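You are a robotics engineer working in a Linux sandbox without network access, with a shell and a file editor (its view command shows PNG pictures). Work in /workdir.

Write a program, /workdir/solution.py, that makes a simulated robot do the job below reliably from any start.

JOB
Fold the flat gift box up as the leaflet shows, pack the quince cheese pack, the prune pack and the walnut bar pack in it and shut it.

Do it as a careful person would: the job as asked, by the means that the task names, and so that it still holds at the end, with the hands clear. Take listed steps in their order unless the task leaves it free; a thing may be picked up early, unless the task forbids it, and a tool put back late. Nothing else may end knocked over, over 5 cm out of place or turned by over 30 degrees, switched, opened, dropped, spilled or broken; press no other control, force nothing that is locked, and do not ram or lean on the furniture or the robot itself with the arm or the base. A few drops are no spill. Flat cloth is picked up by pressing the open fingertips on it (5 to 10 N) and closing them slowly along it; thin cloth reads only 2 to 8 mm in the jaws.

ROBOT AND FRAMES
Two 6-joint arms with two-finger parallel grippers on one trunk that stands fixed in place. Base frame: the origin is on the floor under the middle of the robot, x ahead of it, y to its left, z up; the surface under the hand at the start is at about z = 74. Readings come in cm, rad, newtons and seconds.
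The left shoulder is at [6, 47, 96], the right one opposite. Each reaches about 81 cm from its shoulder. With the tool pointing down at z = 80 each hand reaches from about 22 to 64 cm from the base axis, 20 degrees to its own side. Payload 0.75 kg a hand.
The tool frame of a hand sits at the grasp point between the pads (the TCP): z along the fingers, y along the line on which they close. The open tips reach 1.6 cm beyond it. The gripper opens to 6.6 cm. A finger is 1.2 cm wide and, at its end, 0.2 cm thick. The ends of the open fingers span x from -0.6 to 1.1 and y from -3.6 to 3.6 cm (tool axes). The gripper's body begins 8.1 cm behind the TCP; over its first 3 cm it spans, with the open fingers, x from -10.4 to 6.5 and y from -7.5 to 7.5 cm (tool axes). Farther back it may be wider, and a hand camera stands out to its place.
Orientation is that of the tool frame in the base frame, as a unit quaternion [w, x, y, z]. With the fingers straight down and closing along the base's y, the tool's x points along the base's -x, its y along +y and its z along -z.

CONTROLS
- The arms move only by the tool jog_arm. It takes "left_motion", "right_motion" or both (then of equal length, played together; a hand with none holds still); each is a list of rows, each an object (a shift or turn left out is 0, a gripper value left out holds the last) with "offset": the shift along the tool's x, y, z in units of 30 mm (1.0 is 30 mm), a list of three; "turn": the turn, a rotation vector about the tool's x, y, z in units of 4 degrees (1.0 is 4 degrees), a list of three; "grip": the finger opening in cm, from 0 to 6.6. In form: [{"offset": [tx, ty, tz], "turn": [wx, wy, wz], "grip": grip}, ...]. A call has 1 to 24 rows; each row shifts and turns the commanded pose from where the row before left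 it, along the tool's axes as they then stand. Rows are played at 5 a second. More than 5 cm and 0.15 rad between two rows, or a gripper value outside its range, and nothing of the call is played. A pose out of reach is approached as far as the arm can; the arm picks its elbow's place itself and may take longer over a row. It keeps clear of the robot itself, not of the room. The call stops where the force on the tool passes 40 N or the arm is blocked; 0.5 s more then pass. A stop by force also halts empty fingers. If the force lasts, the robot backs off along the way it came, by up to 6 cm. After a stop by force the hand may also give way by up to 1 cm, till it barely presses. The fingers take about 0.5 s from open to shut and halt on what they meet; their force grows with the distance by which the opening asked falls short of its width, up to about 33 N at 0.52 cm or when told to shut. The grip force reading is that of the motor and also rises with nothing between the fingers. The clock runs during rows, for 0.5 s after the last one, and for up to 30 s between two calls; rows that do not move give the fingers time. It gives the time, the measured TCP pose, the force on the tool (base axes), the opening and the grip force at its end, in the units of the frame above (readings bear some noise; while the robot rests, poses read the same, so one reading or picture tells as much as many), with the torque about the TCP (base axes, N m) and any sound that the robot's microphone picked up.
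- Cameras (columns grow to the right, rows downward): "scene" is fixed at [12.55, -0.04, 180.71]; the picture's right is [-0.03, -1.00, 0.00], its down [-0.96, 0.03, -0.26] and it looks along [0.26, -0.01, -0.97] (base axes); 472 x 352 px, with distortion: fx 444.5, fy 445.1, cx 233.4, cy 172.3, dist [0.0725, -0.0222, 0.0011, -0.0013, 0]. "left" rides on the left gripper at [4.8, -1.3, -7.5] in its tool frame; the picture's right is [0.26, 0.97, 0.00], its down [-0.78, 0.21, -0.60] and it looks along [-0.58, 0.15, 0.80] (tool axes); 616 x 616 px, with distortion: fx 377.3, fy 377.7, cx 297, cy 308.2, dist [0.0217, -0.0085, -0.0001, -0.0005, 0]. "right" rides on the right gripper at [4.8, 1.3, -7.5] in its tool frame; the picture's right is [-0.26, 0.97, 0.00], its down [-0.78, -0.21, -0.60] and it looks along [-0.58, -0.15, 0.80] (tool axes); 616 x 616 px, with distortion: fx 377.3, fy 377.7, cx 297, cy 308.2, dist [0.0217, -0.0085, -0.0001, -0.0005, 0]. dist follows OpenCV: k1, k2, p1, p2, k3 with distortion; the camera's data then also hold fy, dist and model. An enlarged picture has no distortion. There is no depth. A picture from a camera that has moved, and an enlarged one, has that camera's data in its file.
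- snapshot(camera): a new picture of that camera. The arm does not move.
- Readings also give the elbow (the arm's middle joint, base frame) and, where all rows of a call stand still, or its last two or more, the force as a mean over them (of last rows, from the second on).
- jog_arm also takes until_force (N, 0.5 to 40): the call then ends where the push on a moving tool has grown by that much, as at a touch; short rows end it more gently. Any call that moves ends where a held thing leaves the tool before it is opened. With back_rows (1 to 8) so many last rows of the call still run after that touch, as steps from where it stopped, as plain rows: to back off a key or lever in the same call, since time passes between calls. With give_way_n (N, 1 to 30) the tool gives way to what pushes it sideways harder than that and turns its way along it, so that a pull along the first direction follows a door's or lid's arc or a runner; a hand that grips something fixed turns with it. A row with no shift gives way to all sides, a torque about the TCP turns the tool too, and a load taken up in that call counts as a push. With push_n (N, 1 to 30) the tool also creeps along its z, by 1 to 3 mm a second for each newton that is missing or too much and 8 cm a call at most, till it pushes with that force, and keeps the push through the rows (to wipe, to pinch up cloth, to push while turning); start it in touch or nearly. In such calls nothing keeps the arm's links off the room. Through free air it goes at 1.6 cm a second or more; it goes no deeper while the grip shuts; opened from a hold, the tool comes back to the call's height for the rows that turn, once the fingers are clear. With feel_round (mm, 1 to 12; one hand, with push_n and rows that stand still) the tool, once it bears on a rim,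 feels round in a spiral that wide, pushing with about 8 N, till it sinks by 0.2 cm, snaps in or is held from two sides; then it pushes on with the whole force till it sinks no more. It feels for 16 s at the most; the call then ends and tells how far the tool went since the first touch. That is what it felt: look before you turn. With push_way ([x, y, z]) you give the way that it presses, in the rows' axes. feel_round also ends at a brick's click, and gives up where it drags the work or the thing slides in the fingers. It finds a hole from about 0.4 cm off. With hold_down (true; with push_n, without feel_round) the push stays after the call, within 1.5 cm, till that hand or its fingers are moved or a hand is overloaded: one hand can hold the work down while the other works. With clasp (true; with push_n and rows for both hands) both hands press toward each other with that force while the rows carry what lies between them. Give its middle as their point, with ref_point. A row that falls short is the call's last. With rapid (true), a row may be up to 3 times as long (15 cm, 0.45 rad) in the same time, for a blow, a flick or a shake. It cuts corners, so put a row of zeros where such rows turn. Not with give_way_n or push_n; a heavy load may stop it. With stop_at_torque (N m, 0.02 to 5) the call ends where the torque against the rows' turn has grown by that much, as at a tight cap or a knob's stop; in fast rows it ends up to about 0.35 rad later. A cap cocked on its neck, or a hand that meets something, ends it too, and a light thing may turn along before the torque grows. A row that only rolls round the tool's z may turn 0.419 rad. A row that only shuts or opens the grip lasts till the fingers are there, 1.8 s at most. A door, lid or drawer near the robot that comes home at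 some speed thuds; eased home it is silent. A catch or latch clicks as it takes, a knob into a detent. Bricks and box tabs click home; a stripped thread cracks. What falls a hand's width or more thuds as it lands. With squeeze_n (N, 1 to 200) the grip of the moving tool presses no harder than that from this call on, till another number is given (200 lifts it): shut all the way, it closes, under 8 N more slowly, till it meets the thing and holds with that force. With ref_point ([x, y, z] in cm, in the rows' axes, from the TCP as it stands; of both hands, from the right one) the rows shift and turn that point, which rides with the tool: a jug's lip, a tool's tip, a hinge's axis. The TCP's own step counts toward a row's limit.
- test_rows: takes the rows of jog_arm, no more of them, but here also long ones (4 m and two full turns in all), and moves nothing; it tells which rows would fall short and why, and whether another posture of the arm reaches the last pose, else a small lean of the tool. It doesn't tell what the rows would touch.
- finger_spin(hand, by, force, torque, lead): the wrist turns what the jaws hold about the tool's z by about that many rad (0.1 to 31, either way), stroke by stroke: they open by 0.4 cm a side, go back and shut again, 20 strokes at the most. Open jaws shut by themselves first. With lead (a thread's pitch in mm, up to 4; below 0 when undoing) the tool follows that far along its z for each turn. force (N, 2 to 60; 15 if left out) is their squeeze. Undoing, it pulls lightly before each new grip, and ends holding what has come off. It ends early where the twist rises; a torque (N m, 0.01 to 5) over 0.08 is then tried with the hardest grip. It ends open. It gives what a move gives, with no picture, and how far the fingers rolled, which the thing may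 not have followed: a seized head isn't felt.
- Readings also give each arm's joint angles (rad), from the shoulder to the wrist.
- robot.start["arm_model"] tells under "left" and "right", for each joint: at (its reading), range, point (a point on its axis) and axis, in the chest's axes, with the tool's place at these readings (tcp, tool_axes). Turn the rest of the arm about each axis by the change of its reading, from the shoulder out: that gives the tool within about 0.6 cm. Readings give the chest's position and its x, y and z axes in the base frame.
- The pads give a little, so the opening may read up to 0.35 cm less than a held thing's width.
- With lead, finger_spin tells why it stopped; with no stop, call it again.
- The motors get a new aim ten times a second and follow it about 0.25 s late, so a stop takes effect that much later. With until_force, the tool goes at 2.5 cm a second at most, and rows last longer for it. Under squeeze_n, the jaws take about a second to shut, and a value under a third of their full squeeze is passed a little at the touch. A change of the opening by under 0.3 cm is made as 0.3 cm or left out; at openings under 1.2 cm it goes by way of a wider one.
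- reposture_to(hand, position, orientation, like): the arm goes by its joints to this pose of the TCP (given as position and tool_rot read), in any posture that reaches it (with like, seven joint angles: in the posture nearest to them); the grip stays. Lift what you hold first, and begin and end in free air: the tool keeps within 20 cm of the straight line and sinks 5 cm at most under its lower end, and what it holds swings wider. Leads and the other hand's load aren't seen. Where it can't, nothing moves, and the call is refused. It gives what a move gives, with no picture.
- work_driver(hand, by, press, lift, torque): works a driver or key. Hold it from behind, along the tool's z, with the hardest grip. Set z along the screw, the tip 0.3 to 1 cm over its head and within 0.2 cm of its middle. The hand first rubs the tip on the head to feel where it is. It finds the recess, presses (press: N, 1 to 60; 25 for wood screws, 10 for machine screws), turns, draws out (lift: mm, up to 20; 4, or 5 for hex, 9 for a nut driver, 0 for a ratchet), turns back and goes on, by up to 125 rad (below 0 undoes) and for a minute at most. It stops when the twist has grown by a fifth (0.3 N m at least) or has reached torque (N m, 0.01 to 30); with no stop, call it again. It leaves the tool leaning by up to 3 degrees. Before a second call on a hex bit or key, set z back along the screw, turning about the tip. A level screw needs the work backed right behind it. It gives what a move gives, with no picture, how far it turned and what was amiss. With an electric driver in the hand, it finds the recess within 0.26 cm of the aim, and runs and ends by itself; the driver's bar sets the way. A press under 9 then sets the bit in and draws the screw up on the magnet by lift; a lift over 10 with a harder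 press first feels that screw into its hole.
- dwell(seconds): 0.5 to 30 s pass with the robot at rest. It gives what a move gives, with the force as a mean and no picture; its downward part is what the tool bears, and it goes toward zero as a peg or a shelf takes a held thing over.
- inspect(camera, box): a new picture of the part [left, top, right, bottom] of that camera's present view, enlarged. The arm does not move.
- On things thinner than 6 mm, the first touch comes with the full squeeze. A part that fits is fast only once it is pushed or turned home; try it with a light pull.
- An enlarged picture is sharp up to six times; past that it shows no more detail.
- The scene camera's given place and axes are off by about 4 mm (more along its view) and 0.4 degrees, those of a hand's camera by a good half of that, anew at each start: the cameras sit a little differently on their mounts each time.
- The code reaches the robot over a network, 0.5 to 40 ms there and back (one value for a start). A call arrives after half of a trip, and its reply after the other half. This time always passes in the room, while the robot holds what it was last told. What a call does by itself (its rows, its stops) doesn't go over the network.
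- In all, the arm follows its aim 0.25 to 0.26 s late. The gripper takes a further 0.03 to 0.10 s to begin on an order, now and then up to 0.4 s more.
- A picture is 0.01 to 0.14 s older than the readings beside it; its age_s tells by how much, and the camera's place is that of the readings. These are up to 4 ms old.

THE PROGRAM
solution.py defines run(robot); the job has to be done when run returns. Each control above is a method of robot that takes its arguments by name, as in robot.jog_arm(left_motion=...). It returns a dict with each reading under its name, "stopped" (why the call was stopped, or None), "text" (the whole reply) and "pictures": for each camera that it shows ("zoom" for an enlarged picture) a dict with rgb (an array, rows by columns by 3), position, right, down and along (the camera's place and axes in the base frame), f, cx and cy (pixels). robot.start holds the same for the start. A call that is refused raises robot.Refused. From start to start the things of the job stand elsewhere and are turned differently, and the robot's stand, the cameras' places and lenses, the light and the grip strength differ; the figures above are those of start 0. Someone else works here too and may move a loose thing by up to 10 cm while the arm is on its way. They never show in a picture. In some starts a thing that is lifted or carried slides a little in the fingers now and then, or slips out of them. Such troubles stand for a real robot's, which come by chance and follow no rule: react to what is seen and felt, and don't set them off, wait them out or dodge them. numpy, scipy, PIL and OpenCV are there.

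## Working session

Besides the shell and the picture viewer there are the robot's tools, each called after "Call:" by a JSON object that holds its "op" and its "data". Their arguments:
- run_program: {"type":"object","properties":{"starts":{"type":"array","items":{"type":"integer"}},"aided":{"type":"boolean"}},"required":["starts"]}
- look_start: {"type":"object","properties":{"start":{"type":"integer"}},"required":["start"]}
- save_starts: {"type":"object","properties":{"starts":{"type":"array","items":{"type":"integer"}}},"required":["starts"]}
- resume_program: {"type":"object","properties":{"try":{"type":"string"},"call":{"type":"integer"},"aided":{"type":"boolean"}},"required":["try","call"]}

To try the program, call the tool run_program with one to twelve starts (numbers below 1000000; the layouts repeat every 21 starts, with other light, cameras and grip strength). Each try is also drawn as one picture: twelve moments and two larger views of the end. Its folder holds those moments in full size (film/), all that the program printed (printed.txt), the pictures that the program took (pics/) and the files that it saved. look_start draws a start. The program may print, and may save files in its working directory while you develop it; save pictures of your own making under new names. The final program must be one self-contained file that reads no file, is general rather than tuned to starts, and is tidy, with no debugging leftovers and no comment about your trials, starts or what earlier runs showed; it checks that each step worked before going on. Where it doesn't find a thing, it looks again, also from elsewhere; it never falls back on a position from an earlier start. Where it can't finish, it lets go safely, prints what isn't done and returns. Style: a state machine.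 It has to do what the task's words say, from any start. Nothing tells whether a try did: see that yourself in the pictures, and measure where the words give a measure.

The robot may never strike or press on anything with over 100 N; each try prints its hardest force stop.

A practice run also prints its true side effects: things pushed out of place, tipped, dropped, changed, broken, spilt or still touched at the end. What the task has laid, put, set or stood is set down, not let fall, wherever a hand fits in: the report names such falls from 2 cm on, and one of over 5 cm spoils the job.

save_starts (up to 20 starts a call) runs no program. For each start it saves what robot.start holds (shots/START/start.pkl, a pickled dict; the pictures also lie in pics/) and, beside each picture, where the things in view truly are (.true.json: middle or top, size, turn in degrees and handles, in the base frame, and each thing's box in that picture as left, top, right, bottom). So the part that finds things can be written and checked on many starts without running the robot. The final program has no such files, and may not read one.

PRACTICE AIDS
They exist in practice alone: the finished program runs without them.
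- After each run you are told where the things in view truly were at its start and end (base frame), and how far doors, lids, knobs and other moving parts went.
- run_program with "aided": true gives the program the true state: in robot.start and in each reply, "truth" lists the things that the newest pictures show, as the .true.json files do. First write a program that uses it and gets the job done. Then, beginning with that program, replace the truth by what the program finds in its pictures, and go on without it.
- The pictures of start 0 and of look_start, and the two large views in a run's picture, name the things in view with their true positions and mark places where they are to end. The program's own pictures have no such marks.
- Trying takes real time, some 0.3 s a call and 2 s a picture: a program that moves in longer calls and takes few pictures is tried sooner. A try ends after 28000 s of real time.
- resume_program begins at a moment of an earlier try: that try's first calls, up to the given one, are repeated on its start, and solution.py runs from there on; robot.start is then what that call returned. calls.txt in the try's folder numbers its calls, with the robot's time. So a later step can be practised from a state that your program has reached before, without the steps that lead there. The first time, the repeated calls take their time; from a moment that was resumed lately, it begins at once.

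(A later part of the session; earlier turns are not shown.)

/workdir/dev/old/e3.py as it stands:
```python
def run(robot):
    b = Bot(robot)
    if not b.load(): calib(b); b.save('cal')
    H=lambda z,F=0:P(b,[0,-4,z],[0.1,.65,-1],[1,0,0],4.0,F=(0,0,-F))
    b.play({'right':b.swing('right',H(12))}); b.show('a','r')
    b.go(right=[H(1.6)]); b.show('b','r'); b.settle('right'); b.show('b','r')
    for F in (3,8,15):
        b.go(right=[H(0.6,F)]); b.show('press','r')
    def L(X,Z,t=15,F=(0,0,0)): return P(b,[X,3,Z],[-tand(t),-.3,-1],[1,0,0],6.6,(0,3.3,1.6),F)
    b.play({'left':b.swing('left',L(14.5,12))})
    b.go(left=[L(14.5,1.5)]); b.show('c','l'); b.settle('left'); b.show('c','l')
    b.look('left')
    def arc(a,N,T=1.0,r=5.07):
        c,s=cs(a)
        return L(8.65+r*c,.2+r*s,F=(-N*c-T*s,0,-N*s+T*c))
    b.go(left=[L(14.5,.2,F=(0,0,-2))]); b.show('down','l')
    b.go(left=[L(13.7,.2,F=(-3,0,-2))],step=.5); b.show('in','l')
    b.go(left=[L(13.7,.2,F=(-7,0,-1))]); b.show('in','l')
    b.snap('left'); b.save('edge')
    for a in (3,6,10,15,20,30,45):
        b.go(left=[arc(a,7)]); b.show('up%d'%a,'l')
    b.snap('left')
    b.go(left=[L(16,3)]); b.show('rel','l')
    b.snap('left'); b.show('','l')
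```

```bash
cd /workdir/dev; cat e3.py; cat e1.py; cat mk
```

```text
class Exp(Dbg):
    twist = 0
    def edge_aim(self, edge, lean, flip, tilt, angle, push=0.0, lift=0.0, out=0.0, high=0.0):
        crease, outward, length, along = edge
        c, s = polar(angle)
        radial, tangent = c * outward + s * UP, c * UP - s * outward
        z = -UP - outward * tand(tilt) - along * tand(lean)
        y = flip * (outward + along * tand(self.twist) * np.sign(lean))
        low = -np.sign(tool(z, y)[2, 0]) * 0.6 * min(1, abs(lean) / 5)
        point = crease + (length + out) * radial + UP * (0.05 + high)
        return self.place(point, z, y, 6.6, (low, flip * 3.3, TIP), lift * tangent - push * radial)
    def braced(self, h, force):
        a = self.holding[OTHER[h]]
        return a.moved(0, force=a.force - 0.4 * force * [1, 1, 0])
    def felt(self, h):
        q = self.read_joints(h); qc = ik(h, *self.sent[h], q); p, R, axes, pts = fk(h, q, True)
        sag = SAG * (np.cross(axes, p - R[:, 2] * 10 - pts) @ [0, 0, -0.01])
        J = np.cross(axes, p + R[:, 2] * TIP - pts) / 100
        return np.linalg.lstsq(J / (SLACK * STIFF)[:, None], (qc - q + sag) / SLACK, rcond=None)[0] @ self.est.box().R
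    def trial(self, h, edge, names, tag, lean, flip, tilt, twist, push, down=-3, top=15, end=None, lift=3.5):
        g = OTHER[h]; self.twist = twist
        def aim(*args, **kw):
            return self.edge_aim(edge, lean, flip, tilt, *args, **kw)
        key = f'{tag} lean {lean} tilt {tilt} twist {twist} push {push} down {down} top {top}'
        if swept(h, [aim(0, out=1.5), aim(0, out=1.2, high=3)], self.room)[0][0] < 0: return log('T', key, ': NOROOM')
        try:
            self.travel(h, aim(0, out=0.9, high=2))
            self.look([h]); p0 = np.array(self.truth['flat gift box']['centre'][:2])
            self.go({h: [aim(0, out=0.7, high=0.5), aim(0, lift=down, out=0.7)]})
            z0 = self.miss(h)[2]
            for part in (0.55, 1):
                a = aim(0, push * part, down)
                self.go({h: [a], g: [self.braced(h, a.force)]})
            e0, f0 = self.miss(h) @ self.est.box().R, self.felt(h)
            angles = [a for a in 60 * np.linspace(0, 1, 24) ** 1.5 if a <= top]
            way = [aim(a, np.interp(a, [8, 35], [push, end or push]), lift * min(1, a * edge[2] / 110)) for a in angles]
            self.play({h: way, g: [self.braced(h, a.force) for a in way]})
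            moved = np.linalg.norm(np.array(self.truth['flat gift box']['centre'][:2]) - p0)
            log(f'T {key} : {self.fine(names)} z0={z0:.2f} e0={f1(e0)} F0={f1(f0,0)} e={f1(self.miss(h) @ self.est.box().R)} F={f1(self.felt(h),0)} H={f1(self.felt(g),0)} moved={moved:.1f}'.replace(', ', ','), self.boxs())
            self.go({h: [aim(top * .6, out=0.3), aim(top * .3, out=1.2), aim(top * .3, out=1.2, high=3)], g: [self.holding[g]]})
            self.est.loosen(0.2, 0.6)
        except Setback as s:
            log('T', key, ': SETBACK', str(s)[:60])
            self.go({h: [self.aim[h].moved(UP * 3)]})
            self.bear(g, self.holding[g].moved(0), 22)
def run(robot):
    b = Exp(robot); rng = np.random.default_rng(int(abs(robot.start['left_position'][0]) * 100))
    b.orient(); b.calibrate(); b.clear()
    b.drag(33.5, 7, 0.03); b.drag(33.5, 7, 0.03)
    far = [(10, -1, 5, 0, 8.5), (10, -1, 5, 0, 5), (12, -1, 10, 0, 5), (15, -1, 6, 12, 5), (15, -1, 6, 12, 8), (4, -1, 9, 0, 5), (15, -1, 6, 12, 5, -7)]
    front = [(0, -1, 25, 0, 8), (0, -1, 25, 0, 5), (0, -1, 12, 0, 5), (10, -1, 15, 10, 5), (10, -1, 15, 10, 8)]
    for name, h, edge, names, spots, opts, top, full in (('far', 'left', (np.array([8.65, 0, 0]), X, 5.07, Y), ('far',), [(-2, -2), (-4, -2)], far, 15, far[3]), ('front', 'right', (np.array([0, -14.93, 0]), -Y, 4.79, X), ('front', 'top', 'inner'), [(0, 3), (0, 5)], front, 20, front[3])):
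        _, _, press = b.choose(h, [()], lambda: [b.edge_aim(edge, *opts[0][:3], 0)], lambda: spots, least=-5)
        b.hold(OTHER[h], press, 22)
        for _ in range(2):
            for i in rng.permutation(len(opts)):
                b.trial(h, edge, names, name, *opts[i], top=top)
        b.trial(h, edge, names, name, *full, top=60, end=8)
        b.est.expect(10, **{names[-1]: 22})
        b.survey()
    log('END')
def run(robot):
    b = Dbg(robot)
    b.work(re.sub(r'\d+$', '', b.resumed) if b.resumed else 'orient')
    log('END', b.angs(True), 'real=%d' % (time.time() - T0))
#!/usr/bin/env python3
import sys,glob,base64,pickle,py_compile,os
os.chdir('/workdir/dev'); a=sys.argv[1:]
src='\n\n'.join(open(f).read() for f in ['base.py','kin.py','model.py','see.py','plan.py','arms.py','job.py','task.py','dbg.py']+[x for x in a if x.endswith('.py')])
rest=[x for x in a if not x.endswith('.py')]
if rest:
    f=sorted(glob.glob(f'/workdir/runs/{rest[0].zfill(3)}*/ck_{rest[1]}.pkl'))[-1]; raw=open(f,'rb').read()
    src+=f'\nRESUME=({rest[1]!r},{base64.b64encode(raw)!r})\n'; print('resume',f.split('/')[-2],'call',pickle.loads(raw)['n'])
src+='''
_run=run
def run(robot):
    import traceback
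    try: _run(robot)
    except Exception: log(traceback.format_exc()[-700:])
'''
open('../solution.py','w').write(src); py_compile.compile('../solution.py',doraise=True)
```

```bash
cd /workdir/dev; cat base.py model.py arms.py
```

```text
import copy
import itertools
import math
import re
import numpy as np
import cv2
from scipy.optimize import least_squares
from scipy.spatial.transform import Rotation as Rot

def unit(v):
    v = np.asarray(v, float)
    return v / np.linalg.norm(v)
def rotv(v): return Rot.from_rotvec(np.asarray(v, float)).as_matrix()
def rot(axis, deg): return rotv(unit(axis) * math.radians(deg))
def logR(R): return Rot.from_matrix(R).as_rotvec()
def qmat(q): return Rot.from_quat([q[1], q[2], q[3], q[0]]).as_matrix()
def matq(R):
    q = Rot.from_matrix(R).as_quat(); return [float(q[3]), float(q[0]), float(q[1]), float(q[2])]
def tool(z, y):
    z = unit(z); y = np.asarray(y, float); y = unit(y - z * (y @ z))
    return np.column_stack([np.cross(y, z), y, z])
def tand(a):
    return math.tan(math.radians(a))


def polar(a):
    return math.cos(math.radians(a)), math.sin(math.radians(a))
def f1(v, n=1): return np.round(np.asarray(v, float), n).tolist()

def log(*a):
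    with open('log.txt', 'a') as f: print(*a, file=f)
SHORT = {'left side': 'near', 'right side': 'far', 'left front ear': 'near_fe', 'right front ear': 'far_fe', 'left back ear': 'near_be', 'right back ear': 'far_be', 'front wall': 'front', 'wall top': 'top', 'inner wall': 'inner', 'back wall': 'back', 'lid': 'lid', 'left lid wing': 'near_wing', 'right lid wing': 'far_wing', 'lid flap': 'flap'}
def project(pic, P):
    P = np.atleast_2d(np.asarray(P, float)) - pic['position']
    z = P @ pic['along']; x = P @ pic['right'] / z; y = P @ pic['down'] / z
    if 'dist' in pic:
        k1, k2, p1, p2, k3 = pic['dist']; r2 = x * x + y * y; k = 1 + r2 * (k1 + r2 * (k2 + r2 * k3))
        x, y = x * k + 2 * p1 * x * y + p2 * (r2 + 2 * x * x), y * k + p1 * (r2 + 2 * y * y) + 2 * p2 * x * y
    return np.column_stack([pic['f'] * x + pic['cx'], pic.get('fy', pic['f']) * y + pic['cy']])
CARD = 0.3
def _mirror(poly): return [(-x, y) for x, y in poly][::-1]
def _flip(poly): return [(x, -y) for x, y in poly][::-1]
def _sym(half): return list(half) + _mirror(half)
_SIDE = [(8.65, -8.83), (13.72, -8.83), (13.72, 8.83), (8.65, 8.83)]
_FEAR = [(8.97, -14.72), (12.5, -14.72), (13.5, -12.73), (13.5, -8.83), (8.97, -8.83)]
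_BEAR = [(8.97, 8.83), (13.5, 8.83), (13.5, 12.55), (12.5, 14.52), (8.97, 14.52)]
_WING = [(8.25, 14.8), (9.05, 14.97), (9.85, 15.5), (10.65, 16.45), (11.5, 17.8), (12.4, 19.45), (12.4, 28.95), (8.25, 30.55)]
# name: parent, a point of the crease, its axis, outline (anticlockwise, in the flat blank)
PANELS = {
    'base': (None, None, None, _sym([(8.65, -9.16), (8.65, 9.16)])),
    'far': ('base', (8.65, 0), (0, -1), _SIDE),
    'near': ('base', (-8.65, 0), (0, 1), _mirror(_SIDE)),
    'far_fe': ('far', (0, -8.83), (-1, 0), _FEAR),
    'near_fe': ('near', (0, -8.83), (-1, 0), _mirror(_FEAR)),
    'far_be': ('far', (0, 8.83), (1, 0), _BEAR),
    'near_be': ('near', (0, 8.83), (1, 0), _mirror(_BEAR)),
    'front': ('base', (0, -9.16), (-1, 0), _sym([(8.72, -14.26), (8.72, -9.16)])),
    'top': ('front', (0, -14.26), (-1, 0), _sym([(8.35, -14.93), (8.35, -14.26)])),
    'inner': ('top', (0, -14.93), (-1, 0), _sym([(3.0, -19.72), (3.2, -20.04), (6.25, -20.04), (6.45, -19.72), (8.03, -19.72), (8.33, -14.93)])),
    'back': ('base', (0, 9.16), (1, 0), _sym([(8.62, 9.16), (8.62, 14.26)])),
    'lid': ('back', (0, 14.26), (1, 0), _sym([(8.22, 14.26), (8.22, 31.3)])),
    'far_wing': ('lid', (8.25, 0), (0, -1), _WING),
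    'near_wing': ('lid', (-8.25, 0), (0, 1), _mirror(_WING)),
    'flap': ('lid', (0, 31.3), (1, 0), _sym([(7.68, 31.3), (6.5, 35.5)])),
}
def panel_frames(ang):
    """Each panel's (R, t): flat blank coordinates (z = 0 in mid card) to box coordinates."""
    tipped, pivot = Rx(math.radians(ang.get('tilt', 0.0))), np.array([0, -9.31, -CARD / 2])
    out = {'base': (tipped, pivot - tipped @ pivot)}
    for n, (par, pt, ax, _) in PANELS.items():
        if par is None: continue
        a = math.radians(ang.get(n, 0.0)); c = np.array([pt[0], pt[1], 0.0])
        Q = Rx(a * ax[0]) if ax[0] else Ry(a * ax[1])
        R, t = out[par]
        out[n] = (R @ Q, t + R @ (c - Q @ c))
    return out
STIFF = np.array([80.0, 165.0, 130.0, 22.0, 35.0, 18.0])
SLACK = np.array([0.006, 0.012, 0.006, 0.006, 0.003, 0.007])
SAG = np.array([0, 0.042, 0.031, 0.03, 0.06, 0])
DOWN = tool([0, 0, -1], [0, 1, 0])
SIDE = {'left': 1, 'right': -1}


class Setback(Exception):
    """A step did not go as planned."""


class Arms:
    """Moves the soft arms to true poses: allows for their sag, friction and reading errors, and for wanted forces."""

    def __init__(self, robot):
        self.robot, self.last = robot, robot.start
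        self.est, self.room, self.clicks = Estimate(), Room(), 0
        self.sent, self.aim, self.q, self.carrying = {}, {}, {}, False
        self.rests = {h: (33, 36 * SIDE[h], 102) for h in HANDS}
        self.slack = {h: np.zeros(6) for h in HANDS}
        self.bias = {h: np.zeros(6) for h in HANDS}
        for h in HANDS:
            self.adopt(h)

    def call(self, control, **args):
        try:
            reply = getattr(self.robot, control)(**args)
        except self.robot.Refused as refusal:
            for h in HANDS:
                self.adopt(h, keep_command=True)
            raise Setback(str(refusal)) from None
        if 'left_position' in reply:
            self.last = reply
        self.clicks += str(reply.get('heard')).count('click')
        return reply

    def read(self, h):
        return np.array(self.last[h + '_position'], float), qmat(self.last[h + '_tool_rot'])

    def read_joints(self, h):
        q = np.delete(np.array(self.last[h + '_joint angles'], float), 2)
        exact = ik(h, *self.read(h), q)
        return q if exact is None else exact

    def opening(self, h):
        return self.last[h + '_gripper_width']

    def posture(self, h):
        return self.read_joints(h) + self.est.x[OFFSET[h]]

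    def pose(self, h):
        return fk(h, self.posture(h))

    def balls(self, h):
        return arm_balls(h, self.posture(h), self.opening(h))

    def miss(self, h):
        (p, R), a = self.pose(h), self.aim[h]
        return p - a.p + (R - a.R) @ a.at

    def adopt(self, h, keep_command=False):
        self.q[h], self.aim[h] = self.posture(h), Aim(*self.pose(h))
        if not keep_command:
            self.sent[h] = self.read(h)
        self.slack[h][:] = 0

    def reposture(self, h, p, R):
        self.call('reposture_to', hand=h, position=[float(v) for v in p], orientation=matq(R))
        self.adopt(h)
        self.sent[h] = (np.array(p, float), R)

    def command(self, h, a):
        """The pose to be sent so that the hand comes to the aim."""
        q = ik(h, a.p, a.R, self.q[h])
        if q is None or (q < LIMITS[:, 0]).any() or (q > LIMITS[:, 1]).any():
            raise Setback('a pose is out of reach')
        self.bias[h] *= math.exp(-np.abs(q - self.q[h]).max() / 0.6)
        self.slack[h] = np.clip(self.slack[h] + 3 * (q - self.q[h]), -SLACK, SLACK)
        self.q[h] = q
        _, _, axes, pts = fk(h, q, True)
        torque = np.cross(axes, a.p + a.R @ a.at - pts) @ a.force / 100
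        sag = SAG * (np.cross(axes, a.p - a.R[:, 2] * 10 - pts) @ [0, 0, -0.01])
        return fk(h, q - self.est.x[OFFSET[h]] + self.slack[h] + self.bias[h] - sag + torque / STIFF)

    def play(self, aims, **options):
        """Sends both hands through their lists of aims, a row or more for each; card may slip on the way."""
        rows, poses, origin = {h: [] for h in aims}, {h: [self.sent[h]] for h in aims}, []
        for i in range(max(len(v) for v in aims.values())):
            steps = {}
            for h, seq in aims.items():
                a = seq[min(i, len(seq) - 1)]
                (p, R), (p2, R2) = poses[h][-1], self.command(h, a)
                steps[h] = p, R, p2 - p, logR(R.T @ R2), a.grip
            n = max(math.ceil(max(np.linalg.norm(d) / 4.5, np.linalg.norm(w) / 0.14, 1)) for _, _, d, w, _ in steps.values())
            origin += [i] * n
            for h, (p, R, d, w, grip) in steps.items():
                for j in range(1, n + 1):
                    row = {'offset': (poses[h][-1][1].T @ d / n / 3).tolist(), 'turn': (np.degrees(w) / n / 4).tolist()}
                    rows[h].append(row if grip is None else dict(row, grip=float(grip)))
                    poses[h].append((p + d * j / n, R @ rotv(w * j / n)))
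        self.aim.update({h: seq[-1] for h, seq in aims.items()})
        for k in range(0, len(origin), 24):
            reply = self.call('jog_arm', **{h + '_motion': v[k:k + 24] for h, v in rows.items()}, **options)
            short = [line for line in reply['text'].splitlines() if 'out of reach' in line]
            why = reply['stopped'] or ' '.join(short)
            row = re.search(r'row (\d+)', why)
            played = min(k + (int(row[1]) if row else 24), len(origin))
            self.sent.update({h: v[played] for h, v in poses.items()})
            if not why:
                continue
            rest = {h: aims[h][min(origin[played - 1], len(aims[h]) - 1):] if h in aims else [self.aim[h]] for h in HANDS}
            for h in HANDS:
                self.adopt(h, keep_command=not reply['stopped'] and h + ' hand' not in why)
            if 'left the tool' not in why or self.carrying:
                raise Setback(why)
            return self.play(rest, **options)

    @staticmethod
    def between(a, way, step=2.5, turn=5.5):
        """Aims in short steps from a through the way, each leg straight for its point `at`."""
        out = []
        for b in way:
            w, start, end = logR(a.R.T @ b.R), a.p + a.R @ b.at, b.p + b.R @ b.at
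            n = math.ceil(max(1, np.linalg.norm(end - start) / step, math.degrees(np.linalg.norm(w)) / turn,
                              np.linalg.norm(b.force - a.force) / 6) - 1e-6)
            for t in np.arange(1, n + 1) / n:
                R = a.R @ rotv(w * t)
                grip = b.grip if None in (a.grip, b.grip) else a.grip + (b.grip - a.grip) * t
                out.append(Aim(start + (end - start) * t - R @ b.at, R, grip, a.force + (b.force - a.force) * t, b.at))
            a = b
        return out

    def go(self, ways, step=2.5, turn=5.5, **options):
        self.play({h: self.between(self.aim[h], way, step, turn) for h, way in ways.items()}, **options)

    def settle(self, h, tolerance=0.15):
        """Corrects what the hand still misses of its aim, in free air."""
        for _ in range(2):
            if np.linalg.norm(self.miss(h)) < tolerance:
                return
            d = self.q[h] - self.posture(h)
            self.bias[h] += 0.6 * d
            self.slack[h] = np.clip(self.slack[h] + d * (np.abs(d) > 0.0015), -SLACK, SLACK)
            self.play({h: [self.aim[h]]})

    def dwell(self, seconds):
        self.call('dwell', seconds=seconds)

    def home(self, h):
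        return Aim(self.rests[h], DOWN, 6.6)

    def route(self, h, stops, grip):
        """Aims along straight lines in joint space through these postures."""
        out, a = [], self.q[h]
        for b in stops:
            n = int(np.max(np.abs(b - a) / [0.055, 0.055, 0.07, 0.12, 0.12, 0.135])) + 1
            out += [Aim(*fk(h, a + (b - a) * (i + 1) / n), grip) for i in range(n)]
            a = b
        return out

    def raised(self, h, a, height):
        """The posture of an aim lifted to this height, drawn toward the shoulder as far as reach demands."""
        q = ik(h, a.p, a.R)
        inward = unit((MIRROR[h] @ SHOULDER - a.p) * [1, 1, 0])
        for d in range(0, 20, 2):
            up = ik(h, a.p + UP * max(0, height - a.p[2]) + inward * d, a.R, q)
            if up is not None and ease(up) > 0.5:
                return up
        return q

    def travel(self, h, goal):
        """Takes a hand through free air to an aim, by the shortest of several ways that has room."""
        end = ik(h, goal.p, goal.R)
        if end is None:
            raise Setback('a pose is out of reach')
        here, home = Aim(*fk(h, self.q[h])), ik(h, self.home(h).p, DOWN)
        ways = [[end]]
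        for height in (86, 92, 100):
            a, b = self.raised(h, here, height), self.raised(h, goal, height)
            ways += [[a, end], [b, end], [a, b, end], [a, np.r_[home[:5], a[5]], np.r_[home[:5], b[5]], b, end]]
        other, box, best = self.balls(OTHER[h]), self.est.box(), None
        grip = self.opening(h) if goal.grip is None else goal.grip
        for stops in ways:
            aims = self.route(h, stops, goal.grip)
            rooms, q = [], self.q[h]
            for a in [here] + aims:
                q = ik(h, a.p, a.R, q)
                balls = arm_balls(h, q, grip)
                rooms.append(min(2.0, self.room.gap(balls), gap(balls, other), box_gap(balls, box), balls[:FINGERS, 2].min() - TABLE - 3))
            k = np.arange(len(rooms))
            wanted = np.minimum(2.0, np.minimum(rooms[0] + 0.3 * k, rooms[-1] + 0.3 * k[::-1]))
            cost = len(aims) + 100 * max(0, np.max(wanted - rooms) - 0.3)
            if best is None or cost < best[0]:
                best = cost, aims
            if cost == len(aims):
                break
        self.play({h: best[1][:-1] + [goal]})
```

```bash
cd /workdir/dev; sed -n 1,480p job.py
```

```text
X, Y = np.array([1.0, 0, 0]), np.array([0, 1.0, 0])
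CLEAR_Y, OPEN_TABLE = -23.0, np.array([38.0, -28.0, TABLE])


def leaning(toward, angle):
    """The direction of fingers whose hand leans toward a level direction."""
    c, s = polar(angle)
    return -c * UP - s * unit(toward)


class Job(Arms):
    def __init__(self, robot):
        super().__init__(robot)
        self.holding, self.packs, self.done, self.tries = {}, {}, set(), 0
        self.casts, self.whole = {cam: [] for cam in ('scene', *HANDS)}, None

    # ---- seeing

    def view(self, cam, region=None):
        if region is None:
            pic = self.call('snapshot', camera=cam)['pictures'][cam]
        else:
            pic = self.call('inspect', camera=cam, box=[int(v) for v in region])['pictures']['zoom']
        view = View(pic, cam) if cam == 'scene' else View(pic, cam, self.read_joints(cam), self.read(cam))
        arms = [self.balls(h)[:FINGERS] if h == cam else silhouette(h, self.posture(h), self.opening(h)) for h in HANDS]
        view.screens = np.vstack(arms) + [0, 0, 0, 0.2]
        self.est.admit(view)
        if len(self.casts[cam]) < 3:
            self.casts[cam] += colour_casts(view, TABLE)
        view.balance(np.median(self.casts[cam] or [0.0]))
        view.screens = np.vstack([view.screens] + [pack.balls() for pack in self.packs.values()])
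        return view

    def overhead(self, points):
        """An enlarged scene picture of these points."""
        whole = self.est.admit(self.whole)
        u = whole.project(np.array(points, float))
        size = np.array([whole.w, whole.h])
        half = size * np.clip(np.max((np.ptp(u, axis=0) + 24) / size), 0.17, 1) / 2
        middle = np.clip((u.min(0) + u.max(0)) / 2, half, size - half)
        return self.view('scene', np.r_[middle - half, middle + half])

    def look(self, views, **seek):
        """Updates the estimate from these views; the folds in seek are sought between two angles."""
        views = [self.view(w) if isinstance(w, str) else w for w in views]
        best = None
        for slack, reaches in ((0.08, (20, 12, 8, 5, 4, 3)), (0.7, (60, 40, 25, 15, 8, 5, 3))):
            est = copy.deepcopy(self.est)
            est.loosen(slack, 2 * slack)
            x = est.fit(views, reaches, skip=[k for name in seek for k in BELOW[name]])[0] if seek else est.x
            for name, angle in est.scan(views, x, seek).items():
                est.expect(4, **{name: angle})
                x[est.index(name)] = angle
            est.x, est.C, share, good = est.fit(views, (8, 5, 4, 3) if seek else reaches, x)
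            if best is None or good > 1.2 * best[1] + 5:
                best = share, good, est
            if share > 0.6:
                break
        share, good, est = best
        if share > 0.25:
            self.est = est
        self.seen('+'.join(w.cam[0] for w in views) + ('*' if slack > .5 else ''), share, good)
        return share

    def confirm(self, h, **seek):
        """Looks from a hand before it touches the box; a plan is void once the box has gone elsewhere."""
        before = self.est.box().p
        share = self.look([h], **seek)
        if share < 0.3:
            share = self.look([self.overhead(self.corners())])
        if share < 0.3 or np.linalg.norm(self.est.box().p - before) > 2.5:
            raise Setback('the box is not where it was')

    def angle(self, name):
        return self.est.x[self.est.index(name)]

    # ---- aims in the box's frame

    def place(self, point, z, y, grip, at=(0, 0, TIP), force=(0, 0, 0)):
        """The aim that puts the tool's point `at` on a point of the box's frame, whose heights count from the table."""
        box = self.est.box()
        R = box.R @ tool(z, y)
        return Aim(box.p - UP * CARD / 2 + box.R @ np.array(point, float) - R @ np.array(at, float), R, grip, box.R @ np.array(force, float), at)

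    def against(self, name, angles, point, z, y, grip, finger=0, depth=1.2, push=0.0, clear=0.0):
        """The aim at which a finger (0: both) touches a panel's outer face, reaching past a point of its edge."""
        Rp, tp = panel_frames(dict(self.est.box().ang, **angles))[name]
        R, at = tool(z, y), np.array([0, finger * grip / 2, TIP])
        tip = Rp @ [*point, 0] + tp + depth * R[:, 2]
        pts = (tip + (finger_edges(grip, (finger,) if finger else (1, -1)) - at) @ R.T - tp) @ Rp
        over = pts[inside(PANELS[name][3], pts[:, 0], pts[:, 1]), 2]
        tip = tip - Rp[:, 2] * ((over.max() if len(over) else 0) + CARD / 2 + clear)
        return self.place(tip + UP * CARD / 2, z, y, grip, at, Rp[:, 2] * push)

    def toward_shoulder(self, h, point):
        box = self.est.box()
        return unit(((MIRROR[h] @ SHOULDER - box.p) @ box.R - np.array([point[0], point[1], 0])) * [1, 1, 0])

    def presses(self, h, spots, leans=(25, 35, 15, 45)):
        """Aims for pressing on the base with both fingertips, the handier ones first."""
        for lean in leans:
            for swing in (0, 30, -30, 60, -60):
                for spot in spots:
                    toward = rot(UP, swing) @ self.toward_shoulder(h, spot)
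                    yield self.place([*spot, CARD + 0.6 * polar(lean)[1]], leaning(toward, lean), np.cross(toward, UP), 5.0)

    def rank(self, h, options, way, spots, enough, folds, moves):
        """For each move of the box: the room of the first option whose way has enough, that option, and a press for the other hand."""
        box, presses = self.est.box().bent(folds), {}
        best, picks = np.full(len(moves[0]), -9.0), [(None, None)] * len(moves[0])
        for option in options:
            room, balls = swept(h, way(*option), self.room, box, moves)
            room = np.minimum(room, enough)
            if spots is not None and (room > best).any():
                where = tuple(spots(*option))
                presses[where] = presses.get(where) or list(self.beside(OTHER[h], where, box, moves))
                choices = ((np.minimum(own, gap(balls, filled) + 0.2), press) for own, filled, press in presses[where])
            else:
                choices = [(room, None)]
            for left, press in choices:
                both = np.minimum(room, left)
                for i in np.flatnonzero(both > best):
                    best[i], picks[i] = both[i], (option, press)
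                if (best >= room).all():
                    break
            if (best >= enough).all():
                break
        return best, picks

    def choose(self, h, options, way, spots=None, enough=1.0, least=-1.0, folds=()):
        best, picks = self.rank(h, options, way, spots, enough, folds, STAY)
        return (best[0], *picks[0]) if best[0] > least else (best[0], None, None)

    def beside(self, g, spots, box, moves):
        for press in self.presses(g, spots):
            own, filled = swept(g, [press, press.moved(UP * 6)], self.room, box, moves)
            shanks = np.delete(filled[:FINGERS], [0, FINGERS // 2], 0)
            yield np.minimum(own, box_gap(shanks, box) + 0.7), filled, press

    def corners(self):
        Rs, ts = self.est.box().frames()
        return np.array([t + R @ [*c, 0] for R, t, panel in zip(Rs, ts, PANELS.values()) for c in panel[3]])

    def standing(self, moves, footing):
        """How well the box stands after each move; at its point `footing`, a fingertip must not come down on the table's edge."""
        room = self.room.box_gap(moved_by(moves, self.corners()))
        if footing is not None:
            room = np.minimum(room, np.abs(moved_by(moves, [self.est.box().point('base', *footing)])[:, 0, 0] - self.room.near_edge) - 0.4)
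        return room

    def best_place(self, wish, h, options, way, spots, footing, folds):
        """The place for the box that leaves the hands most room and is near the wish, and that room."""
        here, places = self.est.x[PLACE].copy(), np.vstack([[*wish, 0], self.room.places()])
        turns = np.array([Rz(yaw) for yaw in places[:, 2]])
        moves = turns, places * [1, 1, 0] - turns @ [*wish, 0]
        self.est.x[PLACE] = places[0]
        rooms = np.minimum(self.rank(h, options, way, spots, 1.8, folds, moves)[0], self.standing(moves, footing))
        self.est.x[PLACE] = here
        best = 1 + np.argmax((rooms - 0.05 * np.linalg.norm((places - places[0]) * [1, 0.7, 15], axis=1))[1:])
        return places[best], rooms[best]

    def arrange(self, wish, h, options, way, spots=None, footing=None, folds=()):
        """Chooses an option and a press; where the hands have too little room, first slides the box to a better place."""
        best = None
        for attempt in range(5):
            room, option, press = self.choose(h, options, way, spots, 1.3, folds=folds)
            room = min(room, self.standing(STAY, footing)[0], self.est.box().p[1] - self.room.least_y + 2.5)
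            log('   choose', h, round(room, 1), option, '' if press is None else f1(np.r_[(press.p + press.R[:, 2] * TIP - self.est.box().p) @ self.est.box().R, press.R[:, 2] @ self.est.box().R]))
            if room < 0.9 and best is None:
                best = self.best_place(wish, h, options, way, spots, footing, folds)
                log('   place', f1(best[0], 2), round(best[1], 1))
            if room >= 0.9 or room > max(-0.3, min(0.9, best[1] - 0.4) - 0.2 * attempt):
                return option, press
            if best[1] < -0.3:
                break
            (self.carry_box if 'front' in self.done else self.drag)(*best[0])
        raise Setback('the hands have no room')

    def bear(self, h, press, force):
        """Lowers a hand onto its aim until it presses about this hard, going by how the force's reading grows."""
        self.go({h: [press.moved(UP * 1.2)]}, step=2)
        idle, sent = self.last[h + '_force'][2], force - 9
        for _ in range(4):
            self.go({h: [press.moved(0, force=-sent * UP)]})
            lack = force + idle - self.last[h + '_force'][2]
            self.show(f'bear {force} sent {sent:.0f} idle {idle:.0f}', h)
            if lack < 2:
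                break
            sent += min(lack, 6)
        self.holding[h] = self.aim[h]
        if self.miss(h)[2] > 1.1:
            raise Setback('the pressing fingers did not get down')

    def hold(self, h, press, force):
        before = self.est.box().p
        self.travel(h, press.moved(UP * 6))
        self.confirm(h)
        self.bear(h, press.moved(self.est.box().p - before), force)

    def wipe(self, ways, force):
        """Leads pressing hands along their ways, pulling as hard as the friction of what they slide demands."""
        pulls = {h: 0.7 * force * (way[-1].p - way[0].p) / max(1.5, np.linalg.norm(way[-1].p - way[0].p)) for h, way in ways.items()}
        self.play({h: [a.moved(0, force=a.force + pulls[h] * min(1, i / 4)) for i, a in enumerate(way)] for h, way in ways.items()})
        self.show('wiped', 'both')
        self.play({h: [self.aim[h].moved(-self.miss(h) * [1, 1, 0], force=self.aim[h].force)] for h in ways})
        self.aim.update({h: way[-1] for h, way in ways.items()})
        self.show('dragged', 'both')

    def let_go(self, h):
        if self.holding.pop(h, None) is None:
            return
        a = self.aim[h]
        if a.grip == 0:
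            self.go({h: [a.moved(0, 4.0)] * 2 + [self.backed(a.moved(0, 4.0), 6.5)]}, step=2)
        else:
            self.go({h: [a.moved(0, force=np.maximum(a.force, 0) * UP), a.moved(UP * 6)]}, step=2)

    def withdraw(self):
        """Takes both hands out of the scene camera's view, the working one first."""
        for h in sorted(HANDS, key=lambda h: h in self.holding):
            self.let_go(h)
            if np.linalg.norm(self.aim[h].p - self.home(h).p) > 1:
                self.travel(h, self.home(h))

    def survey(self, **seek):
        self.withdraw()
        before = copy.deepcopy(self.est)
        share = self.look([self.overhead(self.corners())], **seek)
        if share < 0.5:
            first, self.est = self.est, before
            self.find(range(-40, 41, 2))
            if self.look([self.overhead(self.corners())], **seek) < share:
                self.est = first

    def find(self, turns):
        self.whole = self.view('scene')
        place, score = find_box(self.whole, self.est.box(), turns)
        log('   find', f1(place, 2), round(float(score), 2))
        if score < 0.25:
            raise Setback('the box is not in sight')
        for i, sd in enumerate((1.5, 1.5, 0.04)):
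            self.est.reset(i, place[i], sd)

    def braced(self, h, force):
        """The holding aim of the other hand, set against a push of this one."""
        a = self.holding[OTHER[h]]
        return a.moved(0, force=a.force - 0.75 * force * [1, 1, 0])

    # ---- folding

    def edge_aim(self, edge, lean, flip, tilt, angle, push=0.0, lift=0.0, out=0.0, high=0.0):
        """The outer fingertip on a flat panel's edge as it swings up, pushing toward its crease."""
        crease, outward, length, along = edge
        c, s = polar(angle)
        radial, tangent = c * outward + s * UP, c * UP - s * outward
        z = -UP - outward * tand(tilt) - along * tand(lean)
        point = crease + (length + out) * radial + UP * (0.05 + 0.6 * polar(abs(lean))[1] * 0.5 + high)
        return self.place(point, z, flip * outward, 6.6, (0, flip * 3.3, TIP), lift * tangent - push * radial)

    def prise_way(self, edge, lean, flip, top, tilt=5):
        def aim(*args, **kw):
            return self.edge_aim(edge, lean, flip, tilt, *args, **kw)
        return [aim(0, out=0.8, high=6), aim(0, out=1.0), aim(top), aim(top - 10, out=1.5)]

    def engage(self, h, edge, lean, flip, tilt, push):
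        """Sets a fingertip on the table and pushes it against a flat panel's edge."""
        def aim(*args, **kw):
            return self.edge_aim(edge, lean, flip, tilt, 0, *args, **kw)
        self.travel(h, aim(out=0.9, high=6))
        self.confirm(h)
        self.go({h: [aim(out=0.9, high=1.5)]})
        self.est.loosen(0.1, 0.3)
        self.look([h])
        self.go({h: [aim(out=0.7, high=0.5), aim(lift=-3, out=0.7)]})
        self.show('down', h)
        for part in (0.55, 1):
            a = aim(push * part, -3)
            self.go({h: [a], OTHER[h]: [self.braced(h, a.force)]})
        self.show('in', h)

    def prise(self, h, edge, lean, flip, top, tilt=5, push=8.5, lift=3.5):
        """Lifts a flat panel by the friction of a fingertip that pushes on its edge."""
        def aim(*args, **kw):
            return self.edge_aim(edge, lean, flip, tilt, *args, **kw)
        g = OTHER[h]
        self.engage(h, edge, lean, flip, tilt, push)
        angles = top * np.linspace(0, 1, 24) ** 1.5
        way = [aim(a, push, lift * min(1, a * edge[2] / 110)) for a in angles]
        self.play({h: way, g: [self.braced(h, a.force) for a in way]})
        self.show('up', h)
        lag = -self.miss(h) @ self.est.box().R @ (polar(top)[0] * UP - polar(top)[1] * edge[1])
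        if lag > 0.9:
            more = aim(top, push, lift + min(4, 2.5 * lag))
            self.play({h: self.between(way[-1], [more], step=0.5) * 2, g: [self.braced(h, more.force)]})
            self.show('more', h)
        self.go({h: [aim(top, out=0.3), aim(top - 10, out=1.5)], g: [self.holding[g]]})
        self.est.loosen(0.4, 1.5)

    def side_push(self, name, place, lean, flip, angle, **kw):
        """The outer finger on a side or a wing, to push it over inward."""
        s, crease, edge = -PANELS[name][2][1], PANELS[name][1][0], max(PANELS[name][3], key=lambda c: abs(c[0]))[0]
        depth = min(1.2 + max(0, angle - 90) / 65, abs(edge - crease) * polar(min(angle, 90))[1] - 0.3)
        z = -UP - s * X * tand(10) - Y * tand(lean)
        return self.against(name, {name: angle, 'back': 0, 'lid': 0}, (edge, place), z, flip * s * X, np.interp(angle, [25, 70], [6.6, 3.6]), flip,
                            max(depth, 0.3), **kw)

    def lay_over(self, h, name, option, start, top, force, tolerance):
        """Pushes a side or a wing far over and holds it there, so that it springs back no farther than upright."""
        def push(angle, **kw):
            return self.side_push(name, *option, angle, **kw)
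        outward = self.est.box().R @ X * -PANELS[name][2][1]
        self.go({h: [push(start).moved(outward * 1.3 + UP * 3), push(start).moved(outward * 1.0)]})
        self.settle(h, 0.25)
        self.show('beside', h)
        self.go({h: [push(start)] + [push(b, push=min(2.5, (b - start) / 10)) for b in np.linspace(start, 134, 20)]})
        for _ in range(4):
            self.go({h: [push(top, push=force)]}, step=0.5)
            self.show('over', h)
            short = self.miss(h)[2]
            if short < tolerance or force > 16:
                break
            force += min(4, 1 + 5 * (short - tolerance))
        self.dwell(10)
        self.show('held', h)
        self.go({h: [push(b) for b in np.linspace(top, 80, 10)] + [push(80).moved(UP * 5)]})
        self.est.loosen(0.3, 1)
        self.est.expect(8, **{name: 0.59 * top})

    def fold_side(self, name, h='left'):
        s, prised, start, top = 1 if name == 'far' else -1, 60, 17, 150
        def edge(place):
            return np.array([s * 8.65, place, 0]), s * X, 5.07, Y
        def way(place, lean, flip):
            pushes = [self.side_push(name, place, lean, flip, a) for a in (start, 90, top)]
            return self.prise_way(edge(place), lean, flip, prised) + [pushes[0].moved(self.est.box().R @ X * s)] + pushes[1:]
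        options = [(place, lean, flip) for lean in (4, 10, 0, -6) for place in (0, 3, -3, 6, -6) for flip in (-s, s)]
        option, press = self.arrange((35 if s > 0 else 40, 4), h, options, way, lambda place, *_: [(-s * d, place + e) for e in (0, -2) for d in (2, 4)], (s * 14.4, 0))
        self.hold(OTHER[h], press, 13)
        if self.angle(name) < 30:
            self.prise(h, edge(option[0]), *option[1:], prised, push=8.5 + self.tries)
            self.est.expect(8, **{name: 25})
            self.look([h])
        else:
            self.travel(h, self.side_push(name, *option, start).moved(self.est.box().R @ X * s * 1.3 + UP * 8))
            self.confirm(h)
        self.lay_over(h, name, option, start, top, 6.0 + self.tries, 0.5)
        self.est.expect(8, **{name + '_fe': -9, name + '_be': -9})
        self.survey(**{name: (0, 105)})

    def pinch(self, name, angles, point, inward, flip, grip):
        """The aim whose fingertips lie on both faces of a panel at this point of the blank, pointing along `inward`."""
        Rp, tp = panel_frames(dict(self.est.box().ang, **angles))[name]
        aim = self.place(Rp @ [*point, 0][:3] + tp + UP * CARD / 2, Rp @ [*inward, 0], flip * Rp[:, 2], grip)
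        aim.folds = angles
        return aim

    @staticmethod
    def backed(a, distance):
        return a.moved(-a.R[:, 2] * distance)

    def shut(self, h, a):
        self.play({h: [a.moved(0, 0.0)] * 3})
        if not 0.03 < self.opening(h) < 0.6:
            raise Setback('the card is not between the fingers')

    def fold_ear(self, name, top=150):
        side, h = PANELS[name][0], 'right' if name.endswith('fe') else 'left'
        s, e = (1 if side == 'far' else -1), SIDE[h]
        def aim(flip, angle, grip=0.0, lean=90):
            return self.pinch(name, {name: angle, side: lean}, (s * 11.6, e * 12.4), (-s, 0), flip, grip)
        def astride(flip):
            upright, leant = aim(flip, a, 4.0), aim(flip, a, 4.0, self.angle(side))
            return upright.moved(leant.p - upright.p)
        def way(flip):
            return [astride(flip)] + [aim(flip, b) for b in np.linspace(a, top, 6)]
        a = self.angle(name)
        (flip,), press = self.arrange((34 if s > 0 else 38, 4), h, [(1,), (-1,)], way, lambda _: [(0, -e * 3), (0, -e * 5), (-s * 2.5, -e * 4), (-s * 3, -e), (-s * 5, -e * 3)])
        self.hold(OTHER[h], press, 9)
        self.travel(h, self.backed(astride(flip), 4))
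        self.confirm(h, **{name: (a - 36, a + 36)} if self.tries else {})
        a = self.angle(name)
        self.go({h: [self.backed(astride(flip), 4), astride(flip)]}, step=1.5)
        self.shut(h, self.aim[h])
        self.show('shut', h)
        self.go({h: [aim(flip, b) for b in np.linspace(a, top, 22)]}, turn=7)
        self.show('ear', h)
        self.dwell(8)
        self.go({h: [aim(flip, b) for b in np.linspace(top, 89, 9)]}, turn=7)
        loose = aim(flip, 89, 2.0)
        self.go({h: [loose, loose, self.backed(loose, 4)]})
        self.est.loosen(0.3, 1)
        self.est.expect(3, **{side: 88, name: 88})
        self.survey()

    def raise_front(self, h='right'):
        edge = np.array([0, -14.93, 0]), -Y, 4.79, X
        def held(flip, front, grip=0.0):
            return self.pinch('inner', {'front': front, 'top': 0, 'inner': 55 * (1 - front / 92)}, (0, -17.9), (0, 1), flip, grip)
        def way(flip):
            return self.prise_way(edge, 0, flip, 64, 25) + [held(-flip, a) for a in (0, 45, 92)]
        (flip,), press = self.arrange((35, 4), h, [(1,), (-1,)], way, lambda _: [(0, 3), (0, 5), (0, 1)])
        self.hold(OTHER[h], press, 13)
        self.est.expect(3, top=0)
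        if self.tries:
            self.travel(h, self.edge_aim(edge, 0, flip, 25, 54, out=1.5, high=2))
            self.confirm(h, inner=(0, 60))
        if self.angle('inner') < 18:
            self.prise(h, edge, 0, flip, 64, 25, push=8 + self.tries)
            self.est.expect(3, front=0, top=0)
            self.look([h], inner=(0, 60))
        if self.angle('inner') < 9:
            raise Setback('the inner wall did not come up')
        shut, frame = held(-flip, 0), self.est.box().R
        under = shut.moved(-shut.R[:, 1] * flip * 1.35, 3.0)
        def low(y, z, force=0.0):
            return self.place([0, y, z], shut.R[:, 2] @ frame, shut.R[:, 1] @ frame, 3.0, (0, flip * 1.5, TIP), -force * UP)
        self.go({h: [low(-21.2, 2.0), low(-20.8, 0.3, 1), low(-19.0, 0.4), under]}, step=1)
        self.show('under', h)
        self.play({h: [shut.moved(-shut.R[:, 1] * flip * (g / 2 - 0.15), g) for g in (2.2, 1.3)]})
        self.shut(h, shut)
        self.show('shut', h)
        self.go({h: [held(-flip, a) for a in np.linspace(0, 92, 20)]})
        self.show('front up', h)
        self.dwell(5)
        self.go({h: [held(-flip, a) for a in np.linspace(92, 60, 5)] + [held(-flip, 60, 3.0)] * 2 + [self.backed(held(-flip, 60, 3.0), 4)]})
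        self.est.loosen(0.3, 1)
        self.est.expect(3, front=47, top=4, inner=17)
        self.survey(front=(0, 90))

    def crease_top(self, h='right'):
        """Bends the crease at the front wall's top, with the pads over the narrow strip beyond it."""
        def held(flip, front, top, grip=0.0):
            return self.pinch('top', {'front': front, 'top': top}, (0, -14.36), (0, 1), flip, grip)
        def astride(flip):
            return held(flip, self.angle('front'), self.angle('top') + self.angle('inner') / 2, 3.5)
        def way(flip):
            return [self.backed(astride(flip), 7), astride(flip), held(flip, 35, 50), held(flip, 20, 100)]
        (flip,), press = self.arrange((35, 4), h, [(1,), (-1,)], way, lambda _: [(0, 3), (0, 5), (0, 1)])
        self.hold(OTHER[h], press, 12)
        self.travel(h, self.backed(astride(flip), 7))
        self.confirm(h)
        self.go({h: [self.backed(astride(flip), 3)]})
        self.look([h])
        self.go({h: [astride(flip)]}, step=1)
        self.settle(h)
        a = self.angle('front')
        self.shut(h, astride(flip))
        self.show('shut', h)
        self.go({h: [held(flip, np.interp(b, [0, 100], [a, 20]), b) for b in np.linspace(10, 50, 8)]})
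        self.show('top', h)
        self.go({h: [held(flip, np.interp(b, [0, 100], [a, 20]), b) for b in np.linspace(50, 100, 8)]})
        self.show('top', h)
        self.dwell(5)
        loose = held(flip, 40, 65, 3.5)
        self.go({h: [held(flip, 40, 65), loose, loose, self.backed(loose, 7)]})
        self.est.loosen(0.3, 1)
        self.est.expect(5, front=38, top=48, inner=19)
        self.look([h])

    def roll_front(self, h='right'):
        def on(flip, front, top, inner, tilt, grip, push=0.0, clear=0.0):
            Rp, tp = panel_frames({'front': front, 'top': top, 'inner': inner})['inner']
            point = Rp @ [0, -18.4, -0.3 - clear] + tp + UP * CARD / 2
            return self.place(point, -UP + Y * tand(tilt), flip * Y, grip, (0, flip * grip / 2, TIP), push * Rp[:, 2])
        def start(flip, clear):
            return on(flip, *[self.angle(n) for n in ('front', 'top', 'inner')], 20, 6.0, clear=clear)
        def squeeze(flip, grip, height=0.6, out=0.0):
            return self.place([0, grip / 2 - 9.31 - out, height], -UP, flip * Y, grip)
        def rolling(flip):
            return [on(flip, 72, 65, 30, 20, 6.0, 1.5), on(flip, 90, 75, 35, 20, 5.6, 3), on(flip, 90, 88, 55, 3, 4.4, 4)]
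        def way(flip):
            return [start(flip, 2.2)] + rolling(flip) + [squeeze(flip, 1.0)]
        (flip,), press = self.arrange((35, 4), h, [(1,), (-1,)], way, lambda _: [(0, 3), (0, 5), (0, 1)])
        if OTHER[h] not in self.holding:
            self.hold(OTHER[h], press, 12)
        if self.angle('front') < 78:
            self.travel(h, start(flip, 2.2).moved(UP * 3))
            if self.tries:
                self.confirm(h)
            self.go({h: [start(flip, 2.2)]})
```

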